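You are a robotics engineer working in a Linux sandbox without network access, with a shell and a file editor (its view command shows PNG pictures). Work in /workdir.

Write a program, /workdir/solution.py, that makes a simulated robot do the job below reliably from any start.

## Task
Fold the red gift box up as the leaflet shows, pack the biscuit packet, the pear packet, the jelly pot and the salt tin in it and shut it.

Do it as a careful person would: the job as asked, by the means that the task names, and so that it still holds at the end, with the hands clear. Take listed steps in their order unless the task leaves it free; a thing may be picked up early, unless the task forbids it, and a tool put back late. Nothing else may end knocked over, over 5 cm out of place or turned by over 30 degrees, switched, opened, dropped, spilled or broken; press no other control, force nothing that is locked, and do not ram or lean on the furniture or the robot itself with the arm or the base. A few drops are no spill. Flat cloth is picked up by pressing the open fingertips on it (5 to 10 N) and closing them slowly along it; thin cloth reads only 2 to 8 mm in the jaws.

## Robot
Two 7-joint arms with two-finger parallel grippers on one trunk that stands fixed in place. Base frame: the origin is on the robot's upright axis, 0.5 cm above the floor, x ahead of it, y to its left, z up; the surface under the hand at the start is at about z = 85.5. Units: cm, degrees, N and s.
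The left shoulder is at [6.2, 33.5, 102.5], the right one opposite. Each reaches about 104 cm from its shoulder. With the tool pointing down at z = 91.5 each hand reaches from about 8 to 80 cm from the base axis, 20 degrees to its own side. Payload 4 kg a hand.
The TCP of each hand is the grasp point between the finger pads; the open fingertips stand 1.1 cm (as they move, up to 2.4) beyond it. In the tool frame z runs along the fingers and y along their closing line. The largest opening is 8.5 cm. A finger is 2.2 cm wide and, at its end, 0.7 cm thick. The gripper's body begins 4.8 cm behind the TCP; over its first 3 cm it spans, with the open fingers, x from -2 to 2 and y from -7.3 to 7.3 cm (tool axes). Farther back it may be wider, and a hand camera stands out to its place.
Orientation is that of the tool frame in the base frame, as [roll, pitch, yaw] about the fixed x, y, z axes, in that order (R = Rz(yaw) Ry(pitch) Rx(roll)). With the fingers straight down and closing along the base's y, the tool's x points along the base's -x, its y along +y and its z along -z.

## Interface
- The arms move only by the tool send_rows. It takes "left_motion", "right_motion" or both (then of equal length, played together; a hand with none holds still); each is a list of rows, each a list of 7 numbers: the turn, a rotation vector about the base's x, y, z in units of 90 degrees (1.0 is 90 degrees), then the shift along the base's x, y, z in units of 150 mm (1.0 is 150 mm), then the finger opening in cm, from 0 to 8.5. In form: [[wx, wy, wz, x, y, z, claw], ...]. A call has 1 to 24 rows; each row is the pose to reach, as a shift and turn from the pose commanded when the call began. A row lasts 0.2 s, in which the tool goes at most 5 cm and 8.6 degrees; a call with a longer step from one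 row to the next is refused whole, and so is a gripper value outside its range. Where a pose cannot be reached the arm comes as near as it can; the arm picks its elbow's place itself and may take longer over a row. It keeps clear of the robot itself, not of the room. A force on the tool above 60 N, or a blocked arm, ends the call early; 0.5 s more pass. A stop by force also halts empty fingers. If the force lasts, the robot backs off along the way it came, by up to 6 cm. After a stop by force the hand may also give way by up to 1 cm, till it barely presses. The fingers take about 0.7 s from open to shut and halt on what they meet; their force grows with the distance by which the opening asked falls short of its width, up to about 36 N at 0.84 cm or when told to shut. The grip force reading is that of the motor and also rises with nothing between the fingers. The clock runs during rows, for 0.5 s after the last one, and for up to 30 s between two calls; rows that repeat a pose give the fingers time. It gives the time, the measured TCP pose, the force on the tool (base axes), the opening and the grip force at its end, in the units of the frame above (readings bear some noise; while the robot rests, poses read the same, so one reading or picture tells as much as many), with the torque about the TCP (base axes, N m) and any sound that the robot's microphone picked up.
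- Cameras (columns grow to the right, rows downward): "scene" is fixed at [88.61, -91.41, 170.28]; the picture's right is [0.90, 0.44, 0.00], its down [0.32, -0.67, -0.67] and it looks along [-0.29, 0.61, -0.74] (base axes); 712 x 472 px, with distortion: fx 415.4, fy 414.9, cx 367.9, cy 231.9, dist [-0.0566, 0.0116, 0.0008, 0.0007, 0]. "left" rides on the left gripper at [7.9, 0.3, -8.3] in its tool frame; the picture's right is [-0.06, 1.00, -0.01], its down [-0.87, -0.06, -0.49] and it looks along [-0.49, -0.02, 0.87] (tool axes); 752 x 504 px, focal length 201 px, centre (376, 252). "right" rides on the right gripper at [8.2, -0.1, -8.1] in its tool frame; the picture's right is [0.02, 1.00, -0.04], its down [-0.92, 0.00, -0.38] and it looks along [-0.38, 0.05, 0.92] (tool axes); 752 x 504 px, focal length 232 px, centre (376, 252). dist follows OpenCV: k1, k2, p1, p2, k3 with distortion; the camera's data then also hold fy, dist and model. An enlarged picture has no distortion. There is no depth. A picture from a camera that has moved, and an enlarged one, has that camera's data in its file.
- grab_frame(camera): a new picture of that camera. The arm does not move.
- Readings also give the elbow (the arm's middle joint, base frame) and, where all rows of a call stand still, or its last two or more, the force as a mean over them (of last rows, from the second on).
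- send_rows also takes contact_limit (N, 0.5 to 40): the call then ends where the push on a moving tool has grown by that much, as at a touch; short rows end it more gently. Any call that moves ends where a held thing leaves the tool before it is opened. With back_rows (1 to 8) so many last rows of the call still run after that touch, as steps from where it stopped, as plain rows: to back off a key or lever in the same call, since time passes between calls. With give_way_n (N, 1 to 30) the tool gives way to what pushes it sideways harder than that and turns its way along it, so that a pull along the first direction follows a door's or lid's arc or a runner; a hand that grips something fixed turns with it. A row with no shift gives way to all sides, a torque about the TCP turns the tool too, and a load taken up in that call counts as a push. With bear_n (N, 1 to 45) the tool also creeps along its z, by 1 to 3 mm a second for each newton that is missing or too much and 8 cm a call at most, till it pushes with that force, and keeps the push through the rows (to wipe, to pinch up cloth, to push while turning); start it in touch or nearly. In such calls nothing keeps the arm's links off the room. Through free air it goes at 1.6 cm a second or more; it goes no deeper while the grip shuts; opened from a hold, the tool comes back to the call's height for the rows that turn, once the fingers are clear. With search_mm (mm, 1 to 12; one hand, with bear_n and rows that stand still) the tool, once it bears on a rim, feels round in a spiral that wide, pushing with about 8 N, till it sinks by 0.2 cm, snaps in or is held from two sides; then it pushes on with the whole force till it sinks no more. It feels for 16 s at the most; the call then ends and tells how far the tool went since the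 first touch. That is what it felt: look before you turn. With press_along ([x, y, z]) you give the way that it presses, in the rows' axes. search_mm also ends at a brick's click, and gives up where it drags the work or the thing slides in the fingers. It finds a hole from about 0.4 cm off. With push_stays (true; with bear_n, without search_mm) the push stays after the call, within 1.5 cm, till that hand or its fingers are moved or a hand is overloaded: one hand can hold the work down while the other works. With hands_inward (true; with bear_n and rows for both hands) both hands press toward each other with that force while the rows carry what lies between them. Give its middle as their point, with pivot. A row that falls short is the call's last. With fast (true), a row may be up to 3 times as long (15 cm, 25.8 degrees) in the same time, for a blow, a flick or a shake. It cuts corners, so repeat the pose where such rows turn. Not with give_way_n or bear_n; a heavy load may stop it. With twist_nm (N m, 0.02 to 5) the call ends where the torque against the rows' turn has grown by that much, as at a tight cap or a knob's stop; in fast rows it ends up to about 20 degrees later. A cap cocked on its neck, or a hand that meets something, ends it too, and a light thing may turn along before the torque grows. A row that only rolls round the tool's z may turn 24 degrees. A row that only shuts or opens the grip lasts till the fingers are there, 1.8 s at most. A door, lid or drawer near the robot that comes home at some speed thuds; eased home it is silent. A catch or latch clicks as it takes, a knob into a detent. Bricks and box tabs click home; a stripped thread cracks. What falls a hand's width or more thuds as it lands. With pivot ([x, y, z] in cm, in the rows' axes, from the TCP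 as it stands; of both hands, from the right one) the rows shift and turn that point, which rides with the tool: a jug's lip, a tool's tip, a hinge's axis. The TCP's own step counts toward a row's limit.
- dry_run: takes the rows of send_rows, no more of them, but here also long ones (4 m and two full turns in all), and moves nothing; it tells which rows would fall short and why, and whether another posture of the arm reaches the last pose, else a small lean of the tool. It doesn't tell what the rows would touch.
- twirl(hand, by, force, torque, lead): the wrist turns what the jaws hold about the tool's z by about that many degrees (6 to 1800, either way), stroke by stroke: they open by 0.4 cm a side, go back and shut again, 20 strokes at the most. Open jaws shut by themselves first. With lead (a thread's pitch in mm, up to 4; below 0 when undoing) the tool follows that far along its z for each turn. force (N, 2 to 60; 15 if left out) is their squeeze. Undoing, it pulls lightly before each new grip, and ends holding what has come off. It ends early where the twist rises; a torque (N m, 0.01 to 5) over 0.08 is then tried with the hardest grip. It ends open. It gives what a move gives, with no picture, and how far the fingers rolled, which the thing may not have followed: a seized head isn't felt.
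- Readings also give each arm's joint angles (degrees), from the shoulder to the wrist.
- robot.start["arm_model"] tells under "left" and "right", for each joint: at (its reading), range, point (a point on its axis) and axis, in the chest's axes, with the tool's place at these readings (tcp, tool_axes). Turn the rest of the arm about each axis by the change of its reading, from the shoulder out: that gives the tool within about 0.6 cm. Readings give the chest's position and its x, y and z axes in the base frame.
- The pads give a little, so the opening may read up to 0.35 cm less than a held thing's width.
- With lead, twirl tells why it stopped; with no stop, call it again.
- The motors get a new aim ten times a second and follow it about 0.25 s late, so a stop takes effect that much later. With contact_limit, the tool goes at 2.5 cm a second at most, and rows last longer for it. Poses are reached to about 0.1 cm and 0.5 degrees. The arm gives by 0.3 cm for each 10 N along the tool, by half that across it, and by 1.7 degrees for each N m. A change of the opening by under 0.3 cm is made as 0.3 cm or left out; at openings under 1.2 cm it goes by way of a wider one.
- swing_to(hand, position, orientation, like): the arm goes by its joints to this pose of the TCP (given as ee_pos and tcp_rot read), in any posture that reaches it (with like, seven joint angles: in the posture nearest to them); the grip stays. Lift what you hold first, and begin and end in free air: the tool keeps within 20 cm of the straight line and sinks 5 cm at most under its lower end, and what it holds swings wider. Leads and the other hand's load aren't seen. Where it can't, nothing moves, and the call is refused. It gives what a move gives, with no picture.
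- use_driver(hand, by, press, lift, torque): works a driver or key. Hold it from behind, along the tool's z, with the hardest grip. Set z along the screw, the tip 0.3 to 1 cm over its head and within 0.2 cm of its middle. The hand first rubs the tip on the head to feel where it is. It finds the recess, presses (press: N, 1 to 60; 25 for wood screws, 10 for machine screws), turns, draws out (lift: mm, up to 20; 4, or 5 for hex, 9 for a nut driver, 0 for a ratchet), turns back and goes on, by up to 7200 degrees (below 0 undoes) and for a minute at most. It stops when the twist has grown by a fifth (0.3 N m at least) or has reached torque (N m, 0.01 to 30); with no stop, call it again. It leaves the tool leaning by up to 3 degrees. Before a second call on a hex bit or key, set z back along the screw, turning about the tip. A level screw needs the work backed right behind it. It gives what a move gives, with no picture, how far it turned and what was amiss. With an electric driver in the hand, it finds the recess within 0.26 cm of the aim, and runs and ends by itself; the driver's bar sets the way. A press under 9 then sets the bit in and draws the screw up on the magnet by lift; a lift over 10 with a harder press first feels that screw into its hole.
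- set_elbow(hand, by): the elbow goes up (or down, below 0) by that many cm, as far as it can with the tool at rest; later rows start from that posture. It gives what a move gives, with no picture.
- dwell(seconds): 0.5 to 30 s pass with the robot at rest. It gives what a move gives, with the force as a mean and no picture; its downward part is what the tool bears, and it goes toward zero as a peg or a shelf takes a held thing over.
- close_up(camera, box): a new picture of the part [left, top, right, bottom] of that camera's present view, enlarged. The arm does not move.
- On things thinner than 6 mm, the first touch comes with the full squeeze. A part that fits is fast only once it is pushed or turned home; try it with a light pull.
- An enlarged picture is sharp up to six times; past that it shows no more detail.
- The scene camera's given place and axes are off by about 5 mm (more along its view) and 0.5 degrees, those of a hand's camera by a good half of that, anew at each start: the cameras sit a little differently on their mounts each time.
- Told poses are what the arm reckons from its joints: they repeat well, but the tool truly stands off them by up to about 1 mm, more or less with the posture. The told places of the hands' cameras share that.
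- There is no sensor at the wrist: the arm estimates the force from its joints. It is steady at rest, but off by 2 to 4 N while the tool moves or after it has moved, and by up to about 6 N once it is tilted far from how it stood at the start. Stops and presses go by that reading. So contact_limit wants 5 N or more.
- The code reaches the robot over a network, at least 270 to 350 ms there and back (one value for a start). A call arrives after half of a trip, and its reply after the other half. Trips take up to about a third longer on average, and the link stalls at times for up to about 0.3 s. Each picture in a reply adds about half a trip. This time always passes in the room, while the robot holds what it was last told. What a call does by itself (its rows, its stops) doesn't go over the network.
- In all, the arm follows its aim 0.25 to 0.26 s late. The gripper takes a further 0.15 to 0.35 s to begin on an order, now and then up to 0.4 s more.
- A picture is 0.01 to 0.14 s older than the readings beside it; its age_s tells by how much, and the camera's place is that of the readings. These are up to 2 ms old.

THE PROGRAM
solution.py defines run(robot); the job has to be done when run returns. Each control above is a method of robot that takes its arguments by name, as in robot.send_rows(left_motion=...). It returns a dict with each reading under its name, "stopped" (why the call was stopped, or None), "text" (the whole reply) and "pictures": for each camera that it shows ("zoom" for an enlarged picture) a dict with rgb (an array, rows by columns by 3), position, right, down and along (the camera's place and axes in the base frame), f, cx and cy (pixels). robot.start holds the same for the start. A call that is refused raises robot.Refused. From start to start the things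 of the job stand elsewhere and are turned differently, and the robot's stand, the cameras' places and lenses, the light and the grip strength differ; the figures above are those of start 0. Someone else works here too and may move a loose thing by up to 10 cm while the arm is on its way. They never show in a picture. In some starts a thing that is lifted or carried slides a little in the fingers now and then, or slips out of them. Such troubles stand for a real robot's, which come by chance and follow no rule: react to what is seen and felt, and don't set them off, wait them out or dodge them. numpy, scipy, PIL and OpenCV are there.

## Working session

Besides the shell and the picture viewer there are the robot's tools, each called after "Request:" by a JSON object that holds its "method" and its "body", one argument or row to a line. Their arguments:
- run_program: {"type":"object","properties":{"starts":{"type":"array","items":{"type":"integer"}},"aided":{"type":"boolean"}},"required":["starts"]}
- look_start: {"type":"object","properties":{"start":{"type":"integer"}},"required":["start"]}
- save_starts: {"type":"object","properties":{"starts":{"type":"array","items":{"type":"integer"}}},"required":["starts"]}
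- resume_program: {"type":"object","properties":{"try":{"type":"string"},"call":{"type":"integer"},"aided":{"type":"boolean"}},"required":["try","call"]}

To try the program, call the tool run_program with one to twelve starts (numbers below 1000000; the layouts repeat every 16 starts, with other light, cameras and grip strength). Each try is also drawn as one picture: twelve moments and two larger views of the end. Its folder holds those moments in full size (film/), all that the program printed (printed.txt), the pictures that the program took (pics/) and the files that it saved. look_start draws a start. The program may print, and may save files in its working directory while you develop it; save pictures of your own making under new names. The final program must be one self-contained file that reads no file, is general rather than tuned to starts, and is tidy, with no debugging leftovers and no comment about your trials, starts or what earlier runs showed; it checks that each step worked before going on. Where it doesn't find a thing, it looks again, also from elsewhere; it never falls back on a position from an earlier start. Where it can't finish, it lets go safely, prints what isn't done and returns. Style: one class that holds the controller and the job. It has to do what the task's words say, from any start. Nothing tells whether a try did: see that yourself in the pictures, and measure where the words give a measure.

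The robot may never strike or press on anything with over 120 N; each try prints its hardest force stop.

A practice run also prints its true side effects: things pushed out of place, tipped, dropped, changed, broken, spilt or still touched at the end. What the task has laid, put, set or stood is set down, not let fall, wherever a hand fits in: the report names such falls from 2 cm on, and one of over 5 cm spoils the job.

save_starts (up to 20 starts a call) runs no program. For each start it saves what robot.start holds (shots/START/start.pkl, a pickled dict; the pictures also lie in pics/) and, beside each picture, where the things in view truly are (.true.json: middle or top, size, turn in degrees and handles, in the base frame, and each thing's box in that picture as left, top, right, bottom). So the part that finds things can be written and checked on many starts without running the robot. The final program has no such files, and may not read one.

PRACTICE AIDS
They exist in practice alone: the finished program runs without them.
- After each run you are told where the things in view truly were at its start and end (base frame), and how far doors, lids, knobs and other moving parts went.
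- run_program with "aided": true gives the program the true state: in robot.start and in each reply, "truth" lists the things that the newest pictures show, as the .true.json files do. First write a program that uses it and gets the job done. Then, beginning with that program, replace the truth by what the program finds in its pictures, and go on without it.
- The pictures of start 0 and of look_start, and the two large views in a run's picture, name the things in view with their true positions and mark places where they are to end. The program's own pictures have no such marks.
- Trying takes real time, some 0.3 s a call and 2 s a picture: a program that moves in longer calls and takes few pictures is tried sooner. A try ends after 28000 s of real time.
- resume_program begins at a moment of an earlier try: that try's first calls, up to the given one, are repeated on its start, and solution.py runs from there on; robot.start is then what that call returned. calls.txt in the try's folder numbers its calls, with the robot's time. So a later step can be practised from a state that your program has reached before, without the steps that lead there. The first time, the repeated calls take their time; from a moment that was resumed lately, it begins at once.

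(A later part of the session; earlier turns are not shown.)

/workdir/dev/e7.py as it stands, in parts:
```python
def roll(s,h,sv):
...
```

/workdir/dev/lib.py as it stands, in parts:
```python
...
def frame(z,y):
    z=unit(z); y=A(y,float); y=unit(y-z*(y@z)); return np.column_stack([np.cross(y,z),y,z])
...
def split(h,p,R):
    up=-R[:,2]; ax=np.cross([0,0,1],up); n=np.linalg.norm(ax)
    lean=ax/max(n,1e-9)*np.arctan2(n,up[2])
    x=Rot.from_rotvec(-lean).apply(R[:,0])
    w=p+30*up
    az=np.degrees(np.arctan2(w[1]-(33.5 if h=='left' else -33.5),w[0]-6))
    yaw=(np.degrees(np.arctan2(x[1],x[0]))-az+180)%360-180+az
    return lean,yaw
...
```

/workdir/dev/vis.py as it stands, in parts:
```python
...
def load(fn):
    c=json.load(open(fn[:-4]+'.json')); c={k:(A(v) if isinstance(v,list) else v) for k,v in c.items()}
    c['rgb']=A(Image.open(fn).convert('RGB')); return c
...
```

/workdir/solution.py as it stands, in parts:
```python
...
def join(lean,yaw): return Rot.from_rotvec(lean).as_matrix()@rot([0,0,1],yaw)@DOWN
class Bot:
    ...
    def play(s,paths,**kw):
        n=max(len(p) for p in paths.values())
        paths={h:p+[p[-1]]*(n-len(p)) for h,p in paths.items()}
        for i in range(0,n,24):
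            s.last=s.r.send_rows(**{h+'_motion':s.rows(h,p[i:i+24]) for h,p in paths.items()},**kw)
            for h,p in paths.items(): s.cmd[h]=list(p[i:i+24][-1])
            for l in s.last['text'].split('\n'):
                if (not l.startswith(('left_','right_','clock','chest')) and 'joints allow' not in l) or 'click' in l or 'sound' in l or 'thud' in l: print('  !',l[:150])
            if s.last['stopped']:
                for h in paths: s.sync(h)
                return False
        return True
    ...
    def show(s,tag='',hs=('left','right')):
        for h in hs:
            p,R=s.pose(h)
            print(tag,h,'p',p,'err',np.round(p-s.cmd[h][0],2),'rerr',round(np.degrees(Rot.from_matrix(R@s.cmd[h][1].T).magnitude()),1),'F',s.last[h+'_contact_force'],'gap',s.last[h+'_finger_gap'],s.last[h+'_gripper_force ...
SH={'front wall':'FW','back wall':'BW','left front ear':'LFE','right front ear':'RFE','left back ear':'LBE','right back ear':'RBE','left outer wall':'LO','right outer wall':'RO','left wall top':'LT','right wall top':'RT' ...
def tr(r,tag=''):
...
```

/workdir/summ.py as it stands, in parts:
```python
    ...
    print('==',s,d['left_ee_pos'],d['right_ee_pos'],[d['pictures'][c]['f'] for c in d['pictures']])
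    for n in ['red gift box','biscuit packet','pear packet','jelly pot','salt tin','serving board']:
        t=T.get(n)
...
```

```bash
mkdir -p /workdir/src && cd /workdir && cat > src/1_head.py <<'EOF'
"""Fold the red gift box, pack the four things in it and shut it.

Most places are given in the box frame: the origin is on the table under the
middle of the box's floor, u runs toward the lid, v to the left and z up.
Units are cm, degrees and N.
"""
import itertools

import cv2
import numpy as np
from scipy.ndimage import map_coordinates
from scipy.optimize import least_squares
from scipy.spatial.transform import Rotation

U, V, UP = np.eye(3)
SIDE = {"left": 1, "right": -1}
OTHER = {"left": "right", "right": "left"}
SHOULDER = {hand: np.array([6.2, 33.5 * s, 102.5]) for hand, s in SIDE.items()}
WRIST_TO_TCP = 31.0
NEAREST, FARTHEST = 27.0, 70.0  # usable distance from shoulder to wrist
STIFFNESS = 15.0                # N per cm that a hand is held off its aim
PAD = 1.1                       # half a finger's width
FINGER = 1.3                    # a finger's thickness above its tip
CARD = 0.2
CREASE_TIME = 8.0               # a fold held this long keeps 60 % of its angle
LID_HINGE = np.array([6.2, 0.0, 5.9])
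LID = 12.0


def mirrored(half):
    return half + [(u, -v) for u, v in reversed(half)]


def cut_pattern():
    """The flat blank: name -> (parent, point on the hinge, outward way, outline)."""
    wall = [(6.1, 9.85), (11.93, 9.85)]
    ear = [(6.35, 9.85), (6.35, 15.1), (6.7, 15.55), (10.15, 15.55), (11.59, 13.0), (11.77, 9.85)]
    wing = [(12.15, 9.25), (12.58, 10.82), (13.7, 12.06), (15.32, 13.24), (17.18, 14.27),
            (21.66, 14.27), (23.45, 9.25)]
    panels = {
        "floor": (None, (0, 0), (1, 0), mirrored([(-6.1, 10.05), (6.1, 10.05)])),
        "front": ("floor", (-6.1, 0), (-1, 0),
                  mirrored([(-u, v) for u, v in wall] + [(-11.93, 1.1), (-11.0, 0.5)])),
        "back": ("floor", (6.1, 0), (1, 0), mirrored(wall)),
        "lid": ("back", (11.93, 0), (1, 0), mirrored([(11.93, 9.25), (23.9, 9.25)])),
        "tuck": ("lid", (23.9, 0), (1, 0), mirrored([(23.9, 8.86), (27.6, 8.86), (29.15, 7.3)])),
    }
    for side, s in SIDE.items():
        for name, parent, hinge, outline in (
                ("front ear", "front", 9.85, [(-u, v) for u, v in ear]),
                ("back ear", "back", 9.85, ear),
                ("wing", "lid", 9.25, wing),
                ("wall", "floor", 10.1, [(-6.05, 10.05), (-6.05, 15.9), (6.05, 15.9), (6.05, 10.05)]),
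                ("rim", f"{side} wall", 15.9, [(-5.9, 15.9), (-5.9, 16.35), (5.9, 16.35), (5.9, 15.9)]),
                ("lining", f"{side} rim", 16.35, [(-5.9, 16.35), (-5.6, 22.05), (5.6, 22.05), (5.9, 16.35)])):
            panels[f"{side} {name}"] = (parent, (0, s * hinge), (0, s), [(u, s * v) for u, v in outline])
    return panels


PANELS = cut_pattern()


def sin(angle):
    return np.sin(np.radians(angle))


def cos(angle):
    return np.cos(np.radians(angle))


def unit(vector):
    return np.asarray(vector, float) / np.linalg.norm(vector, axis=-1, keepdims=True)


def heading(angle):
    return np.array([cos(angle), sin(angle), 0.0])


def azimuth(vector):
    return np.degrees(np.arctan2(vector[1], vector[0]))


def wrapped(angle):
    return (angle + 180) % 360 - 180


def rotation(axis, angle):
    return cv2.Rodrigues(unit(axis) * np.radians(angle))[0]


def tool(yaw, lean=0.0, toward=0.0):
    """Fingers down, the camera's side toward `yaw`, the wrist leaning to the azimuth `toward`."""
    return rotation(heading(toward + 90), lean) @ rotation(UP, yaw) @ np.diag([1.0, -1.0, -1.0])


def tip_length(gap):
    """How far the fingertips stand beyond the TCP at this opening."""
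    return np.sqrt(5.7 ** 2 - (gap / 2 - 0.55) ** 2) - 3.27


def fingertip(pose):
    position, axes, gap = pose
    return position + axes[:, 2] * tip_length(gap)


def shifted(pose, shift):
    return pose[0] + shift, pose[1], pose[2]


def backed(pose, distance):
    return shifted(pose, -distance * pose[1][:, 2])


def opened(pose, gap):
    return pose[0], pose[1], gap


def turned(pose, point, axis, angle):
    turn = rotation(axis, angle)
    return point + turn @ (pose[0] - point), turn @ pose[1], pose[2]


def arc(pose, point, axis, angle, step=4.0):
    count = max(1, int(np.ceil(abs(angle) / step)))
    return [turned(pose, point, axis, angle * (i + 1) / count) for i in range(count)]


def arm_line(hand, pose):
    """From the shoulder to the wrist."""
    return backed(pose, WRIST_TO_TCP)[0] - SHOULDER[hand]


def stretch(hand, pose):
    return np.linalg.norm(arm_line(hand, pose))


def relaxed(hand, pose):
    """The pose, leant about the fingertip toward the shoulder as far as its reach needs."""
    tip = fingertip(pose)
    for _ in range(20):
        if stretch(hand, pose) > FARTHEST:
            pose = turned(pose, tip, np.cross(UP, SHOULDER[hand] - tip), 2)
    return pose


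def blendable(hand, pose):
    """Position, lean and yaw. The yaw wraps at the wrist's end stop, which blends so avoid."""
    position, axes, _ = pose
    axis = np.cross(axes[:, 2], UP)
    size = max(np.linalg.norm(axis), 1e-9)
    lean = axis / size * np.arctan2(size, -axes[2, 2])
    middle = azimuth(arm_line(hand, pose))
    yaw = middle + wrapped(azimuth(cv2.Rodrigues(-lean)[0] @ axes[:, 0]) - middle)
    return np.r_[position, lean, yaw]


def edge_points(outline, spacing=0.5):
    """Points along a closed outline, clear of its corners, and the way each edge runs."""
    corners = np.c_[outline, np.zeros(len(outline))]
    points, ways = [], []
    for a, b in zip(corners, np.roll(corners, -1, axis=0)):
        for distance in np.arange(0.4, np.linalg.norm(b - a) - 0.3, spacing):
            ways.append(unit(b - a))
            points.append(a + distance * ways[-1])
    return np.array(points), np.array(ways)


def project(camera, points):
    position, axes, focal, centre = camera
    seen = (points - position) @ axes
    return np.clip(centre + focal * seen[..., :2] / np.maximum(seen[..., 2:], 0.5), -9000, 9000)


def sample(image, pixels):
    return map_coordinates(image, [pixels[..., 1], pixels[..., 0]], order=1, cval=np.nan)


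def redness(rgb):
    """Above 0.25 on the red card and near 0 on wood and grey, in sun and in shade."""
    tint = np.log(rgb + 8) @ np.float32([1, -1.5, 0.5])
    return tint - np.clip(np.percentile(tint[::4, ::4], 30), -0.3, 0.25)


EOF
cat > src/2_motion.py <<'EOF'
class GiftBoxJob:
    """The controller and the job. A hand's pose is (TCP position, tool axes, opening)."""

    def __init__(self, robot):
        self.robot = robot
        self.reply = robot.start
        self.aim = {hand: opened(self.measured(hand), 8.5) for hand in SIDE}
        self.unloaded = {}
        self.clicks = 0
        self.mount = {name: np.zeros(7) for name in ("left", "right", "scene")}
        self.edges = {name: edge_points(panel[3]) for name, panel in PANELS.items()}
        self.table = 85.5
        self.box = None
        self.blank = None
        self.folds = dict.fromkeys(PANELS, 0.0)
        self.things = {}
        self.packed = {}

    # Frames and readings

    @property
    def axes(self):
        return rotation(UP, self.box[2])

    def point(self, place, box=None):
        x, y, yaw = self.box if box is None else box
        return np.array([x, y, self.table]) + rotation(UP, yaw) @ np.asarray(place, float)

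    def local(self, point):
        return self.axes.T @ (point - self.point([0, 0, 0]))

    def at(self, place, axes, gap=0.0, corner=(0.0, 0.0), box=None):
        """The pose that puts the fingertips' point `corner` (tool x, y) at a place of the box frame."""
        axes = rotation(UP, (self.box if box is None else box)[2]) @ axes
        return self.point(place, box) - axes @ [*corner, tip_length(gap)], axes, gap

    def measured(self, hand):
        axes = Rotation.from_euler("xyz", self.reply[f"{hand}_tcp_rot"], degrees=True).as_matrix()
        return np.array(self.reply[f"{hand}_ee_pos"], float), axes, self.gap(hand)

    def gap(self, hand):
        return self.reply[f"{hand}_finger_gap"]

    def force(self, hand):
        """The force on the hand, in the box's axes."""
        return self.axes.T @ self.reply.get(f"{hand}_mean force", self.reply[f"{hand}_contact_force"])

    # Motion

    def note(self, reply):
        self.reply = reply
        self.clicks += str(reply.get("heard", "")).count("click")

    def resync(self, hand):
        self.aim[hand] = opened(self.measured(hand), self.aim[hand][2])

    def move(self, hand, *poses, step=3.0, turn=8.0, **options):
        """Go through the poses, `step` cm and `turn` degrees a row at most. False if stopped."""
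        path, start = [], blendable(hand, self.aim[hand])
        for pose in poses:
            change = blendable(hand, pose) - start
            angle = np.degrees(np.linalg.norm(change[3:6])) + abs(change[6])
            count = max(1, int(np.ceil(max(np.linalg.norm(change[:3]) / step, angle / turn))))
            for i in range(1, count + 1):
                blend = start + change * i / count
                path.append((blend[:3], cv2.Rodrigues(blend[3:6])[0] @ tool(blend[6]), pose[2]))
            start = start + change
        for first in range(0, len(path), 24):
            position, axes, _ = self.aim[hand]
            part = path[first:first + 24]
            rows = [np.r_[Rotation.from_matrix(r @ axes.T).as_rotvec(degrees=True) / 90,
                          (p - position) / 15, np.clip(gap, 0, 8.5)].tolist() for p, r, gap in part]
            self.note(self.robot.send_rows(**{f"{hand}_motion": rows}, **options))
            self.aim[hand] = part[-1]
            if self.reply["stopped"] or "out of reach" in self.reply["text"]:
                self.resync(hand)
                return False
        return True

    def travel(self, hand, *poses):
        """Move through free air, and make up for whatever the hand is left short of the last pose."""
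        self.move(hand, *poses, step=4.0)
        for _ in range(2):
            if np.linalg.norm(self.measured(hand)[0] - poses[-1][0]) > 0.2:
                self.resync(hand)
                self.move(hand, poses[-1])

    def grip(self, hand, gap):
        """Set the opening; gives the opening that the fingers came to."""
        pose = opened(self.aim[hand], gap)
        self.move(hand, pose, pose)
        return self.gap(hand)

    def wait(self, seconds=CREASE_TIME):
        self.note(self.robot.dwell(seconds=seconds))

    def press(self, hand, force):
        """Bear straight down and keep doing so; the slant offsets the arm's own outward give."""
        outward = heading(azimuth(self.aim[hand][0] - SHOULDER[hand]))
        way = unit(-0.35 * outward - UP)
        self.move(hand, *[self.aim[hand]] * 5, bear_n=force, push_stays=True, press_along=way.tolist())
        self.resync(hand)
        self.unloaded[hand] = self.aim[hand]
        self.aim[hand] = shifted(self.aim[hand], 0.8 * way * force / STIFFNESS)

    def ease(self, hand):
        """End a press without leaving its place."""
        if hand in self.unloaded:
            self.move(hand, self.unloaded.pop(hand), step=1.0)

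    def let_go(self, hand, gap=2.5):
        self.ease(hand)
        if gap:
            self.grip(hand, gap)
        clear = shifted(self.aim[hand], 3 * UP)
        self.move(hand, clear, shifted(backed(clear, 4), 3 * UP), step=2.0)
        self.resync(hand)

    def park(self, hand):
        s = SIDE[hand]
        place = [-8, 24, 18] if hand == "left" else [-10, -15, 22]
        self.travel(hand, relaxed(hand, self.at(place, tool(-25 * s, 10 + 10 * s, 130 * s))))

EOF
cat > src/3_vision.py <<'EOF'
    # Seeing the box

    @staticmethod
    def view(name, picture):
        rgb = cv2.GaussianBlur(np.asarray(picture["rgb"], np.float32), (0, 0), 0.8)
        return {"name": name, "rgb": rgb, "red": redness(rgb), "f": picture["f"],
                "centre": np.array([picture["cx"], picture["cy"]]) - 0.5,
                "position": np.array(picture["position"], float),
                "axes": np.column_stack([picture[key] for key in ("right", "down", "along")])}

    def snap(self, name):
        return self.view(name, self.robot.grab_frame(camera=name)["pictures"][name])

    def camera(self, view, mount=None):
        """The view's camera, corrected by how it truly sits: turn, shift and focal length in %."""
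        mount = self.mount[view["name"]] if mount is None else mount
        return (view["position"] + view["axes"] @ mount[3:6],
                view["axes"] @ cv2.Rodrigues(np.radians(mount[:3]))[0],
                view["f"] * (1 + mount[6] / 100), view["centre"])

    def assemble(self, box, folds):
        """For each panel, the turn and shift that take it from the cut pattern to the base frame."""
        placed = {None: (rotation(UP, box[2]), self.point([0, 0, CARD / 2], box))}
        for name, (parent, hinge, way, _) in PANELS.items():
            turn, shift = placed[parent]
            hinge = np.array([*hinge, 0.0])
            fold = rotation([way[1], -way[0], 0], folds[name])
            placed[name] = turn @ fold, shift + turn @ (hinge - fold @ hinge)
        del placed[None]
        return placed

    @staticmethod
    def silhouette(camera, placed, shape):
        mask = np.zeros(shape, np.uint8)
        for name, (turn, shift) in placed.items():
            pixels = project(camera, np.array(PANELS[name][3]) @ turn[:, :2].T + shift)
            cv2.fillPoly(mask, [np.int32(np.round(pixels * 16))], 1, shift=4)
        return mask

    def overlap(self, views, box, folds):
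        """Red pixels less plainly other ones that the box would cover; a dark gripper may hide it."""
        placed, total = self.assemble(box, folds), 0.0
        for view in views:
            if "vote" not in view:
                view["vote"] = np.where(view["red"] > 0.25, 1.0, -1.0 * (view["rgb"][..., 0] > 85))
            total += view["vote"][self.silhouette(self.camera(view), placed, view["red"].shape) > 0].sum()
        return total

    def rim_points(self, camera, placed):
        """Points along every panel's edge, on the face that the camera sees, and the edges' ways."""
        points, ways = [], []
        for name, (turn, shift) in placed.items():
            face = turn[:, 2] * np.sign(turn[:, 2] @ (camera[0] - shift)) * CARD / 2
            points.append(self.edges[name][0] @ turn.T + shift + face)
            ways.append(self.edges[name][1] @ turn.T)
        return np.vstack(points), np.vstack(ways)

    def match_edges(self, view, reach):
        """Find the card's outline within `reach` cm of where it is expected.

        Gives the rim points' indices, the pixels found and the outward normals, scaled to cm.
        """
        camera, placed = self.camera(view), self.assemble(self.box, self.folds)
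        mask = self.silhouette(camera, placed, view["red"].shape).astype(np.float32)
        points, ways = self.rim_points(camera, placed)
        pixels = project(camera, points)
        scale = np.maximum((points - camera[0]) @ camera[1][:, 2], 0.5) / camera[2]
        normals = unit(project(camera, points + 0.05 * ways) - pixels + 1e-9)[:, ::-1] * [1, -1]
        ahead, behind = (np.max([sample(mask, pixels + s * d * normals) for d in (3, 6)], axis=0) for s in (1, -1))
        normals[ahead > behind] *= -1
        index = np.flatnonzero((np.minimum(ahead, behind) < 0.1) & (scale * camera[2] > 5))
        pixels, normals, scale = pixels[index], normals[index], scale[index]
        offsets = np.linspace(-reach, reach, 61) / scale[:, None]

        def profile(image, extra):
            return sample(image, pixels[:, None] + (offsets + extra)[..., None] * normals[:, None])

        contrast = view["rgb"] @ np.float32([1, -1.6, 0])
        slope = profile(contrast, -0.7) - profile(contrast, 0.7)
        plausible = ((profile(view["red"], -2) > 0.28) & (profile(view["red"], 2) < 0.22)
                     & (profile(view["rgb"][..., 0], 3) > 0.8 * profile(view["rgb"][..., 0], -3)))
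        slope = np.where(plausible, slope, 0)
        best = slope.argmax(axis=1)
        good = (slope.max(axis=1) > 5) & (best > 0) & (best < 60)
        found = pixels + offsets[np.arange(len(best)), best, None] * normals
        return index[good], found[good], (normals * scale[:, None])[good]

    def fit(self, views, loose, cameras=()):
        """Fit the box's place, the `loose` folds (name -> spread) and the cameras' mounts to the outline.

        Gives the number of outline points that agree with the result.
        """
        expected = np.r_[self.box, [self.folds[name] for name in loose], np.zeros(7 * len(cameras))]
        spread = np.r_[1.0, 1.0, 4.0, list(loose.values()), [0.4, 0.4, 0.4, 0.3, 0.3, 0.4, 0.5] * len(cameras)]

        def adopt(x):
            self.box = x[:3].copy()
            self.folds.update(zip(loose, x[3:]))
            self.mount.update(zip(cameras, x[3 + len(loose):].reshape(-1, 7).copy()))

        def errors(x):
            adopt(x)
            placed, parts = self.assemble(self.box, self.folds), [0.1 * (x - expected) / spread]
            for view, (index, found, normals) in zip(views, matches):
                camera = self.camera(view)
                pixels = project(camera, self.rim_points(camera, placed)[0][index])
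                parts.append(((pixels - found) * normals).sum(axis=1))
            return np.concatenate(parts)

        state = expected
        for reach in (1.2, 0.6, 0.3, 0.3):
            matches = [self.match_edges(view, reach) for view in views]
            state = least_squares(errors, state, loss="soft_l1", f_scale=reach / 8, x_scale=spread, max_nfev=12).x
            agreeing = np.sum(np.abs(errors(state)[len(state):]) < 0.1)
        return agreeing

    def search(self, views, stride):
        """Climb to the place where the box covers the most red; gives it and the share gained."""
        box = self.box
        first = best = self.overlap(views, box, self.folds)
        while stride > 0.4:
            trials = [box + s * stride * step for step in np.diag([1.0, 1.0, 4.0]) for s in (1, -1)]
            scores = [self.overlap(views, trial, self.folds) for trial in trials]
            if max(scores) > best:
                box, best = trials[np.argmax(scores)], max(scores)
            else:
                stride /= 2
        return box, (best - first) / max(best, 1.0)

    def look(self, hands, *doubtful):
        """Measure anew where the box stands, and how far the `doubtful` panels are folded."""
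        views = [self.snap(hand) for hand in hands.split()]
        self.locate(views, doubtful)
        return views

    def locate(self, views, doubtful):
        box, gain = self.search(views, 4.0)
        if gain > 0.1:
            self.box = box
        expected = dict(self.folds)
        loose = {name: 10.0 if name in doubtful else 3.0 for name in PANELS if name != "floor"}
        self.fit(views, loose)
        for name in doubtful:
            angles = self.folds[name] + np.arange(-120, 61, 6)
            scores = [self.overlap(views, self.box, {**self.folds, name: a}) - 3 * abs(a - self.folds[name])
                      for a in angles]
            if abs(angles[np.argmax(scores)] - self.folds[name]) > 7:
                self.folds[name] = angles[np.argmax(scores)]
                self.fit(views, loose)
        self.folds.update({name: expected[name] for name in loose if name not in doubtful})

    def spot_blank(self, views):
        """Slide the cut pattern over a map of the table's red; gives the best place and its share of red."""
        xs, ys = np.arange(0.0, 110.0), np.arange(-80.0, 80.0)
        grid = np.stack([*np.meshgrid(xs, ys), np.full((len(ys), len(xs)), self.table)], axis=-1)
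        seen = np.array([sample(view["red"], project(self.camera(view), grid)) for view in views])
        red = np.float32((seen > 0.25).sum(axis=0) / np.maximum(np.isfinite(seen).sum(axis=0), 1))
        best = (0.0, None)
        for yaw in range(-180, 180, 3):
            pattern = np.zeros((69, 69), np.float32)
            for *_, outline in PANELS.values():
                corners = np.array(outline) @ rotation(UP, yaw)[:2, :2].T + 34
                cv2.fillPoly(pattern, [np.int32(np.round(corners * 16))], 1, shift=4)
            kernel = (2 * pattern - cv2.dilate(pattern, np.ones((7, 7)))) / pattern.sum()
            _, share, _, (i, j) = cv2.minMaxLoc(cv2.filter2D(red, -1, kernel, borderType=cv2.BORDER_CONSTANT))
            if share > best[0]:
                best = (share, np.array([xs[i], ys[j], float(yaw)]))
        return best[1], best[0]

    def survey(self):
        """Find the blank, feel the table's height, and calibrate both hand cameras on the blank."""
        box, share = self.spot_blank([self.view(*entry) for entry in self.robot.start["pictures"].items()])
        if share < 0.45:
            for hand, s in SIDE.items():
                self.travel(hand, (np.array([35.0, 18.0 * s, self.table + 35]), tool(-40 * s), 0.0))
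            box, share = self.spot_blank([self.snap(name) for name in self.mount])
        self.require(share >= 0.35, "the flat box isn't to be seen")
        self.box = box
        self.park("left")
        views = []
        for place, axes in (([-7, -2, 19], tool(0, 12, 180)), ([3, -6, 17], tool(80))):
            self.travel("right", self.at(place, axes))
            views.append(self.snap("right"))
        self.box = self.search(views[-1:], 2.0)[0]
        self.fit(views[-1:], {})
        self.travel("right", self.at([0, 0, 3.5], tool(0)))
        self.require(not self.move("right", self.at([0, 0, -3], tool(0)), step=0.3, contact_limit=6),
                     "the table isn't felt")
        self.press("right", 8)
        self.table = fingertip(self.measured("right"))[2] - CARD
        self.let_go("right", 0)
        views.append(self.snap("right"))
        self.park("right")
        for place, axes in (([-4, 12, 17], tool(-20, 30, 140)), ([3, 8, 14], tool(30, 30, 110)),
                            ([4.5, 5.5, 10], tool(90, 35, 90))):
            self.travel("left", relaxed("left", self.at(place, axes)))
            views.append(self.snap("left"))
        self.require(self.fit(views, {}, tuple(SIDE)) > 300, "the flat box's outline doesn't fit")
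        self.blank = self.box.copy()

    @staticmethod
    def require(condition, trouble):
        if not condition:
            raise RuntimeError(trouble)

EOF
```

```text
(no output)
```

```bash
cd /workdir && cat > src/4_fold.py <<'EOF'
    # Folding the walls

    def pin(self, place, force):
        """The left fingertip holds the box's floor down."""
        pose = relaxed("left", self.at([*place, 0.5], tool(90, 35, 90), corner=(PAD, 0)))
        self.travel("left", shifted(pose, 7 * UP))
        self.move("left", pose)
        self.press("left", force)

    def pry(self, hinge, outward, length, preload):
        """Lift a flat panel's free edge by friction: push it toward its hinge and rise along its arc."""
        way = heading(outward)

        def at(radius, height):
            return self.at(np.r_[hinge, height] + radius * way, tool(outward + 180), corner=(PAD, 0))

        self.travel("right", at(length + 0.7, 8))
        depth = 0.8
        self.move("right", at(length + 0.7, 2), at(length + 0.6, 0.4),
                  *[at(length - d, -0.2) for d in (-0.6, -0.5, 0.3, depth)])
        for _ in range(4):
            missing = preload - way @ self.force("right")
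            if missing < 2 or depth > 2.4:
                break
            depth += missing / STIFFNESS
            self.move("right", at(length - depth, -0.2))
        slid = length - way @ self.axes.T @ (self.measured("right")[0] - at(0, 0)[0])
        self.move("right", *[at(length * cos(a) - slid - (depth - slid) * min(1, (64 - a) / 40), length * sin(a))
                             for a in range(0, 41, 4)])

    def crease(self, hand, way_in, way_out):
        """Push a panel well past its place, give the fold time to set and let it spring back."""
        self.move(hand, *way_in, step=1.1)
        self.wait()
        self.move(hand, *way_out, step=2.0)

    def fold_until(self, hand, panel, least, action, tries=4):
        """Repeat an action till the camera sees the panel folded far enough."""
        for _ in range(tries):
            action()
            self.folds[panel] = 90.0
            self.look(hand, panel)
            if self.folds[panel] >= least:
                return
        self.require(False, f"the {panel} panel doesn't stay folded")

    def raise_front(self):
        def at(u, v, z):
            return self.at([u, v, z], tool(0), corner=(PAD, 0))

        self.pry([-6.1, 5.5], 180, 5.83, 20)
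        self.move("right", at(-7, 5.5, 3.4), at(-11.5, 5.5, 3.4), step=1.2)
        self.crease("right", [at(-11.5, -1.8, 2.2), at(-8, -1.8, 3.4), at(-2.7, -1.8, 3.4), at(-1.85, -1.8, 2.1)],
                    [at(-3.5, -1.8, 4), at(-8.5, -1.8, 4), at(-10, -1.8, 9)])

    def raise_right_back_ear(self):
        def at(v, z):
            return self.at([8.2, -v, z], tool(90), corner=(PAD, 0))

        self.pry([8.2, -9.85], -90, 5.72, 12)
        self.crease("right", [at(9, 3.4), at(6.8, 3.3), at(5.9, 2.3)], [at(8, 4.3), at(12, 4.3), at(14, 9)])

    def sweep_ear(self, hand, end):
        """Turn in the ear on the hand's side of the upright front (end -1) or back (end 1) wall."""
        s = SIDE[hand]

        def at(angle, height=2.6):
            if hand == "right":
                axes = tool(0)
            elif end < 0:
                axes = tool(60, 20, 130)
            else:
                axes = tool(0.7 * max(0, angle), 45 - 0.15 * max(0, angle), 115 + 0.25 * max(0, angle))
            normal = np.array([end * cos(angle), s * sin(angle), 0])
            along = np.array([-end * sin(angle), s * cos(angle), 0])
            stand_off = PAD * abs(axes[:, 0] @ normal) + 1.2 * abs(axes[:, 1] @ normal)
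            return relaxed(hand, self.at([6.1 * end, 9.85 * s, height] + 4.3 * along + stand_off * normal, axes))

        first = -25 if end > 0 else -55
        self.travel(hand, at(first, 9))
        self.crease(hand, [at(a) for a in range(first, 156, 10)], [at(a) for a in range(140, 49, -15)] + [at(50, 9)])

    def raise_back(self):
        """Lever the back wall up by its right ear, stroke by stroke, and keep hold of that ear."""
        def grasp(angle, lean):
            place = np.array([6.1, -9.85, 0]) + rotation(-V, angle) @ [2.1, 0, 2.0]
            return self.at(place, tool(0, lean, 180))

        last_lean = next((a for a in range(42, 24, -1) if stretch("right", grasp(90, a)) > NEAREST), 24)
        for _ in range(6):
            angle = self.folds["back"]
            leans = np.arange(max(-35, angle - 58, angle + last_lean - 93), 20)
            lean = next((a for a in leans if stretch("right", backed(grasp(angle, a), 5)) < FARTHEST + 1), 20)
            pose = opened(grasp(angle, lean), 6)
            self.travel("right", backed(pose, 5))
            self.move("right", pose, step=1.5)
            top = angle + last_lean - lean
            if 0.1 < self.grip("right", 0) < 0.5:
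                hinge, axis = self.point([6.1, 0, 0.1]), -self.axes[:, 1]
                if top > 92:
                    self.let_go("left", 0)
                    self.park("left")
                    self.move("right", *arc(self.aim["right"], hinge, axis, top - angle))
                    self.press("right", 35)
                    self.folds["back"] = 90.0
                    return
                top = min(top, 75)
                self.move("right", *arc(self.aim["right"], hinge, axis, top - angle))
                self.wait()
                self.folds["back"] = 0.6 * top - 4
                self.move("right", *arc(self.aim["right"], hinge, axis, self.folds["back"] - top))
            self.grip("right", 6)
            self.move("right", backed(self.aim["right"], 5))
            self.look("left right", "back")
        self.require(False, "the back wall doesn't come up")

    def raise_side(self, hand):
        """The other hand tips the box so that a finger gets under the side panel and stands it up."""
        s, holder = SIDE[hand], OTHER[hand]
        axes = rotation(V, -10) @ tool(-90 * s, 45, 90 * s)

        def at(radius, angle):
            return self.at([1, s * (10.2 + radius * cos(angle)), radius * sin(angle)], axes, corner=(PAD, 0))

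        self.travel(hand, relaxed(hand, self.at([-2, 21 * s, 12], tool(0, 30, 130 * s))), self.at([1, 24 * s, 9], axes))
        edge, axis = self.point([0, -10.05 * s, 0]), s * self.axes[:, 0]
        self.ease(holder)
        self.move(holder, *arc(self.aim[holder], edge, axis, 15, 2))
        self.move(hand, *[self.at([1, s * v, z], axes) for v, z in ((24, 6.5), (22, 4.5), (19, 2.8))], step=1.0)
        self.move(holder, *arc(self.aim[holder], edge, axis, -15, 2))
        self.press(holder, 15)
        self.crease(hand, [at(*p) for p in ((9, 30), (8.5, 40), (8, 50), (7.5, 60), (6.5, 70), (5.3, 80), (5, 92))],
                    [at(6.5, 70), at(9, 50), at(14, 40)])

    def roll_side(self, hand):
        """One open finger rolls the lining over the ears; then both squeeze it onto the wall."""
        s, wide = SIDE[hand], 4.2

        def at(v, z, lean, gap=wide, pitch=None):
            axes = rotation(-V, pitch or fitting) @ tool(0, lean, 90 * s)
            return self.at([1, s * v, z], axes, gap, (0, s * gap / 2))

        fitting = next((a for a in range(22, 36) if stretch(hand, at(6, 2.6, 0, pitch=a)) < FARTHEST + 1), 36)
        self.travel(hand, at(22, 8, 30))
        self.folds[f"{hand} wall"] = 54.0
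        self.look(hand, f"{hand} wall")
        if self.folds[f"{hand} wall"] < 38:
            return False
        self.move(hand, at(18.5, 5.8, 30), *[at(10.4 + 9.8 * cos(a), 9.8 * sin(a), 30) for a in range(45, 86, 10)],
                  step=1.0)
        self.move(hand, *[at(10.4 - 4 * cos(a), 6 + 4 * sin(a), 30) for a in (70, 50, 30, 10, 0)], step=0.5)
        self.move(hand, *[at(10.25 - wide * cos(a), z, a) for a, z in ((20, 4.8), (10, 3.7), (0, 2.6))],
                  step=0.5, turn=3.0)
        for gap in (3.4, 2.6, 1.8, 1.2, 0.3):
            self.move(hand, *[at(10.25 - max(gap, 0.5), 2.2, 0, gap)] * 2)
        doubled = 0.5 < self.gap(hand) < 0.9
        self.let_go(hand)
        return doubled

    def seat_tabs(self, hand):
        """Press on the side wall's rim till its tabs click into the slots."""
        pose = relaxed(hand, self.at([0, 9.8 * SIDE[hand], 6.3], tool(0, 28, 180), corner=(-PAD, 0)))
        self.travel(hand, shifted(pose, 2 * UP))
        self.grip(hand, 0)
        self.move(hand, pose, step=1.0)
        for force in (10, 20, 30):
            self.press(hand, force)
            self.wait(2)
            self.ease(hand)
        self.let_go(hand, 0)

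    def wall_grip(self, hand, box=None):
        return self.at([-2.3, 9.85 * SIDE[hand], 3.0], tool(0, 30, 180), box=box)

    def hold_wall(self, hand):
        for _ in range(3):
            pose = opened(self.wall_grip(hand), 3)
            self.travel(hand, shifted(pose, self.axes @ [-2, 0, 7]))
            self.look(hand)
            self.move(hand, opened(self.wall_grip(hand), 3), step=1.5)
            if 0.5 < self.grip(hand, 0) < 0.9:
                return self.press(hand, 12)
            self.let_go(hand)
        self.require(False, f"the {hand} wall can't be held")

    def slide(self, holder, needs, dislike):
        """Slide the box, within the room that the blank took, to where the poses `needs(box)` are in easy reach."""
        room = cv2.convexHull(np.float32([corner for panel in PANELS.values() for corner in panel[3]]))

        def cost(box):
            spans = np.array([stretch(*need) for need in needs(box) + [(holder, self.wall_grip(holder, box))]])
            strain = np.maximum(spans - FARTHEST + 2, 0) + np.maximum(NEAREST + 3 - spans, 0)
            return 3 * strain @ strain + dislike(box) + np.abs(box - self.box) @ [0.3, 0.3, 0.1]

        places = []
        for u, v, turn in itertools.product(range(-5, 6), range(-2, 13), range(-40, 41, 5)):
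            corners = np.array(PANELS["floor"][3]) @ rotation(UP, turn)[:2, :2].T + [u, v]
            if all(cv2.pointPolygonTest(room, tuple(corner), True) > -0.6 for corner in corners):
                places.append(np.r_[self.point([u, v, 0], self.blank)[:2], self.blank[2] + turn])
        goal = min(places, key=cost)
        self.ease(holder)
        start, middle, change = self.aim[holder], self.point([0, 0, 0]), goal - self.box
        self.move(holder, *[shifted(turned(start, middle, UP, t * change[2]), [*(t * change[:2]), 0.15])
                            for t in np.linspace(0, 1, 12)])
        self.box = goal
        self.press(holder, 12)

    def toward_leaflet(self, box):
        """Dislike of places that leave the right hand little room on the box's right."""
        side = heading(self.blank[2] + 90)[:2]
        return (11 - side @ (box - self.blank)[:2]) ** 2

    def fold_side(self, hand):
        for _ in range(3):
            self.raise_side(hand)
            if self.roll_side(hand):
                self.folds.update({f"{hand} {part}": 90.0 for part in ("wall", "rim", "lining")})
                self.look(hand)
                self.seat_tabs(hand)
                return
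        self.require(False, f"the {hand} side doesn't lock")

    def fold_walls(self):
        self.pin([4.5, 5.5], 40)
        self.look("left right")
        self.fold_until("right", "front", 78, self.raise_front)
        self.fold_until("right", "right front ear", 70, lambda: self.sweep_ear("right", -1))
        self.fold_until("right", "right back ear", 70, self.raise_right_back_ear)
        self.let_go("left", 0)
        self.pin([-1, 5], 20)
        self.look("left right")
        self.raise_back()
        self.look("left", "back")
        self.fold_until("left", "left front ear", 70, lambda: self.sweep_ear("left", -1))
        self.travel("left", relaxed("left", self.at([0, 19, 10], tool(0, 45, 115))))
        self.fold_until("left", "left back ear", 70, lambda: self.sweep_ear("left", 1))
        self.ease("right")
        self.move("right", *arc(self.aim["right"], self.point([6.1, 0, 0.1]), self.axes[:, 1], 3.5))
        self.folds.update(front=86.0, back=88.0)
        self.fold_side("left")
        self.hold_wall("left")
        self.let_go("right")
        self.park("right")
        self.slide("left", lambda box: [], lambda box: self.toward_leaflet(box) + abs(box[2] - self.blank[2]))
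        self.look("right", "back")
        self.fold_side("right")

    # Creasing the lid's flaps

    def wing_pose(self, hand, u, v, z, gap=4.6, box=None):
        """Jaws astride the upright lid's side; u and v place the near finger from the wing's hinge."""
        s = SIDE[hand]
        return self.at([6.6 + u, s * (9.25 + v), z], tool(-90 * s, 38, 90 * s), gap, (PAD, s * gap / 2), box)

    def fold_wing(self, hand):
        """Sweep the wing round with one finger, then squeeze it toward the lid with both."""
        def at(*place):
            return self.wing_pose(hand, *place)

        self.travel(hand, backed(at(-4, 3.5, 11), 9), backed(at(3.3, 3.5, 11), 7))
        self.move(hand, at(3.3, 3.5, 11), step=2.0)
        self.move(hand, at(1.3, 3.6, 11), at(-1.2, 3.4, 10.6), at(-3.7, 2.6, 9.6), at(-4, 1.6, 10), at(-4, 0.5, 10.8),
                  at(-3.8, -1, 12), at(-3.4, -2, 13), *[at(-2.8, -2.7, 13, 3.0)] * 2, step=0.7)
        self.crease(hand, [at(-1.4, -2.7, 13, 1.6)] * 2, [at(-3.4, -1, 13), at(-3.4, 1.5, 13), backed(at(-3.4, 1.5, 13), 8)])

    def tuck_grip(self, lid, tuck, radius, gap=0.0, box=None):
        """The left jaws on the tuck flap; the lid and the flap lean forward from upright by these angles."""
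        place = LID_HINGE + 2 * V + LID * rotation(-V, lid) @ UP + radius * rotation(-V, tuck) @ UP
        return self.at(place, rotation(-V, tuck) @ tool(-90, 38, 90), gap, box=box)

    def fold_tuck(self):
        """Bend the tuck flap forward and the lid backward, which also leaves the box wide open."""
        for _ in range(3):
            lid = self.folds["back"] + self.folds["lid"] - 90
            tuck = lid + self.folds["tuck"]
            self.travel("left", backed(self.tuck_grip(lid, tuck, 7.5, 7), 5), self.tuck_grip(lid, tuck, 7.5, 7))
            self.move("left", self.tuck_grip(lid, tuck, 3, 7), step=1.5)
            held = 0.1 < self.grip("left", 0) < 0.5
            if held:
                way = [self.tuck_grip(*angles, 2) for angles in np.linspace([lid, tuck], [-48, 57], 15)]
                self.move("left", *way)
                self.wait(5)
                self.move("left", *way[:7:-1])
                self.folds.update(lid=-24.0, tuck=62.0)
            self.grip("left", 4)
            self.move("left", backed(self.aim["left"], 9))
            self.look("left", "lid", "tuck")
            if held and self.folds["tuck"] > 40:
                return
        self.require(False, "the tuck flap doesn't stay folded")

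    def crease_lid(self):
        self.folds.update(front=89.0, back=88.5)
        for hand in ("right", "left"):
            holder = OTHER[hand]

            def needs(box):
                poses = [backed(self.wing_pose(hand, 3.3, 3.5, 11, box=box), 7)]
                if hand == "left":
                    poses.append(self.tuck_grip(0, 0, 7.5, box=box))
                return [(hand, pose) for pose in poses]

            if hand == "left":
                self.hold_wall(holder)
                self.let_go(hand)
            self.park(hand)
            self.slide(holder, needs, self.toward_leaflet)
            self.look(hand, "lid")
            self.fold_until(hand, f"{hand} wing", 70, lambda: self.fold_wing(hand))
        self.fold_tuck()

EOF
cat > src/9_tail.py <<'EOF'
    def run(self):
        self.survey()
        self.fold_walls()
        self.crease_lid()


def run(robot):
    GiftBoxJob(robot).run()
EOF
cat > dev/dbg.py <<'EOF'

# ---- practice harness ----
import pickle, sys, traceback
SH={'front wall':'front','back wall':'back','lid':'lid','tuck flap':'tuck'}
for _s in ('left','right'):
    SH.update({f'{_s} front ear':f'{_s} front ear',f'{_s} back ear':f'{_s} back ear',f'{_s} outer wall':f'{_s} wall',f'{_s} wall top':f'{_s} rim',f'{_s} inner wall':f'{_s} lining',f'{_s} lid wing':f'{_s} wing'})
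AB={'front':'FW','back':'BW','lid':'LID','tuck':'TF'}
for _s in ('left','right'):
    AB.update({f'{_s} {k}':_s[0].upper()+v for k,v in (('front ear','FE'),('back ear','BE'),('wall','O'),('rim','T'),('lining','I'),('wing','W'))})
class Spy:
    def __init__(s,robot,job): s.r=robot; s.j=job; s.start=robot.start; s.Refused=robot.Refused; s.n=0
    def __getattr__(s,k):
        def f(**kw):
            r=getattr(s.r,k)(**kw); s.n+=1; s.j.spy(k,kw,r); return r
        return f
class Dbg(GiftBoxJob):
    TRUTH=False
    def __init__(s,robot):
        s.lf=open('log.txt','w',buffering=1); s.tf={}; s.tb=None; s.ti={}; s.recs=[]; s.shown={}; s.raw=[]
        super().__init__(Spy(robot,s)); s.absorb(robot.start)
    def log(s,*a): print(*a,file=s.lf)
    def absorb(s,r):
        for t in r.get('truth',[]):
            if t['name']=='red gift box': s.tb=np.array([*t['centre'][:2],wrapped(t['yaw']+90),t['centre'][2],t['tilt']])
            elif t['name'][13:] in SH: s.tf[SH[t['name'][13:]]]=t['now']
            elif t['name'] in ('biscuit packet','pear packet','jelly pot','salt tin'): s.ti[t['name']]=t
    def spy(s,k,kw,r):
        s.absorb(r)
        st=[f.name for f in traceback.extract_stack() if f.name not in ('f','spy','run','<module>','<lambda>','<listcomp>','move','fold_until','snap')][-3:]
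        o=f"{s.robot.n} {'/'.join(st)}"
        for h in SIDE:
            if f'{h}_motion' in kw and s.box is not None:
                old,s.reply=s.reply,r
                o+=f" {h[0]}{s.local(fingertip(s.measured(h))).round(1).tolist()} F{s.force(h).round().astype(int).tolist()} g{s.gap(h)}"+(f"/{r[h+'_gripper_force']}" if s.gap(h)>1 and r[h+'_gripper_force']>1 else '')+f" D{stretch(h,s.measured(h)):.0f}"
                s.reply=old
        for n,a in s.tf.items():
            if abs(a-s.shown.get(n,0))>1.5: o+=f' {AB[n]}={a:.0f}'; s.shown[n]=a
        if s.tb is not None and s.box is not None:
            d=np.r_[s.local(np.r_[s.tb[:2],0])[:2],s.tb[2]-s.box[2]]
            if max(abs(d)/[0.2,0.2,1.2])>1 or s.tb[4]>1: o+=f' box{d.round(1).tolist()}t{s.tb[4]:.0f}'
        if r.get('stopped'): o+=f" !STOP {r['stopped'][:70]}"
        for l in r['text'].split('\n'):
            if k in('send_rows','dwell') and not l.startswith(('left_','right_','clock','chest')) and 'joints allow' not in l and 'stopped' not in l: o+=' !'+l[:40]+'..'+l[40:][-70:]
        s.log(o.replace(', ',','))
        if r.get('pictures') and k=='grab_frame':
            p=dict(r['pictures'][kw['camera']]); p['rgb']=cv2.imencode('.png',np.asarray(p['rgb'],np.uint8))[1]; s.raw.append((kw['camera'],p))
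    def state(s): return pickle.loads(pickle.dumps({k:getattr(s,k) for k in ('aim','unloaded','clicks','mount','table','box','blank','folds','things','packed')}))
    def rec(s,kind,state,**kw):
        s.recs.append(dict(kind=kind,n=s.robot.n,state=state,raw=s.raw,tb=s.tb,tf=dict(s.tf),ti=dict(s.ti),**kw)); s.raw=[]
    def err(s):
        return None if s.tb is None else np.r_[s.local(np.r_[s.tb[:2],0])[:2],s.tb[2]-s.box[2]].round(2).tolist()
    def survey(s):
        super().survey(); s.rec('survey',s.state())
        s.log('SURVEY',s.box.round(1),s.err(),'dz',None if s.tb is None else round(s.table-s.tb[3]+0.1,2),{k:v.round(2).tolist() for k,v in s.mount.items() if k!='scene'})
    def locate(s,views,doubtful):
        st=s.state(); super().locate(views,doubtful); s.rec('locate',st,doubtful=doubtful)
        s.log('LOOK',s.err(),'moved',(s.box-st['box']).round(1).tolist(),[(AB[n],round(s.folds[n]),s.tf.get(n)) for n in doubtful])
        if s.TRUTH and s.tb is not None:
            if max(abs(np.array(s.err()))/[0.2,0.2,1.2])>1: s.box=s.tb[:3].copy()
            s.folds.update({n:s.tf[n] for n in doubtful if n in s.tf})
    def go(s,fn):
        try: fn()
        except Exception as e: s.log(traceback.format_exc()); print('FAILED',repr(e))
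        s.rec('end',s.state()); pickle.dump(s.recs,open('recs.pkl','wb'))
def run(robot):
    j=Dbg(robot); j.go(j.run)
EOF
cat > build <<'EOF'
#!/bin/bash
cd /workdir; cat src/*.py > dev/main.py; if [ "$1" = final ]; then cp dev/main.py solution.py; else cat dev/main.py dev/dbg.py "$@" > solution.py; fi; python3 -m py_compile solution.py
EOF
chmod +x build; ./build; cat > dev/t_spot.py <<'EOF'
import sys,pickle,json,time; sys.path.insert(0,'dev')
from main import *
class R: pass
for s in list(range(17))+[30,46]:
    r=R(); r.start=pickle.load(open(f'shots/{s}/start.pkl','rb')); j=GiftBoxJob(r); t0=time.time()
    vs=[j.view(*e) for e in r.start['pictures'].items()]; box,sh=j.spot_blank(vs); t=json.load(open(f'shots/{s}/pics/000_scene.true.json'))['things'][0]
    tb=np.r_[t['centre'][:2],t['yaw']+90]; j.box=box; j.table=t['foot_top_z'][0]; v=[v for v in vs if v['name']=='right']
    j.box=j.search(v,2.)[0]; n=j.fit(v,{})
    print(s,(box-tb).round(1),round(sh,2),(j.box-tb).round(2),n,round(time.time()-t0,1))
EOF
python3 dev/t_spot.py
```

```text
0 [0. 0. 0.] 0.83 [-0.77  0.02 -0.25] 101 0.4
1 [ 0.2  0.8 -2. ] 0.9 [-0.06 -0.4  -0.42] 102 0.4
2 [0.5 0.  0. ] 0.91 [ 0.25  0.21 -0.24] 80 0.3
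3 [-0.1  0.4 -2. ] 0.9 [ 0.03 -0.11 -0.5 ] 115 0.3
4 [ 0.8 -0.2 -1. ] 0.86 [-0.31 -0.13  0.49] 99 0.3
5 [ 1.2 -0.8  2. ] 0.85 [-0.31 -0.45  0.48] 141 0.3
6 [ 0.6 -0.4 -1. ] 0.8 [-0.11  0.17  0.27] 177 0.3
7 [ 0.6  0.1 -1. ] 0.91 [ 0.09 -0.14 -0.01] 151 0.3
8 [-0.5 -0.7  0. ] 0.93 [-0.33 -0.45 -0.32] 241 0.3
9 [ 0.9 -0.8 -1. ] 0.89 [ 0.36 -0.14  0.33] 215 0.3
10 [ 0.4  0.5 -1. ] 0.88 [0.43 0.27 0.1 ] 106 0.3
11 [ 0.5 -0.5  1. ] 0.89 [-0.   -0.49 -0.41] 249 0.3
12 [ 0.7 -0.3 -1. ] 0.88 [ 0.34 -0.1  -0.82] 106 0.3
13 [ 0.3 -0.6 -3. ] 0.88 [-0.56  0.12 -0.12] 89 0.4
14 [ 0.2 -0.4  0. ] 0.87 [-0.16 -0.39 -0.19] 239 0.3
15 [ 1.1 -0.3  0. ] 0.82 [ 0.1  -0.12 -0.49] 115 0.3
16 [-1.  0.  0.] 0.9 [-0.18  0.33 -0.29] 93 0.3
30 [ 0.2 -0.4  0. ] 0.83 [-0.32 -0.33  0.85] 81 0.3
46 [ 0.2 -1.4  0. ] 0.85 [-0.08 -0.35 -0.48] 113 0.3
```

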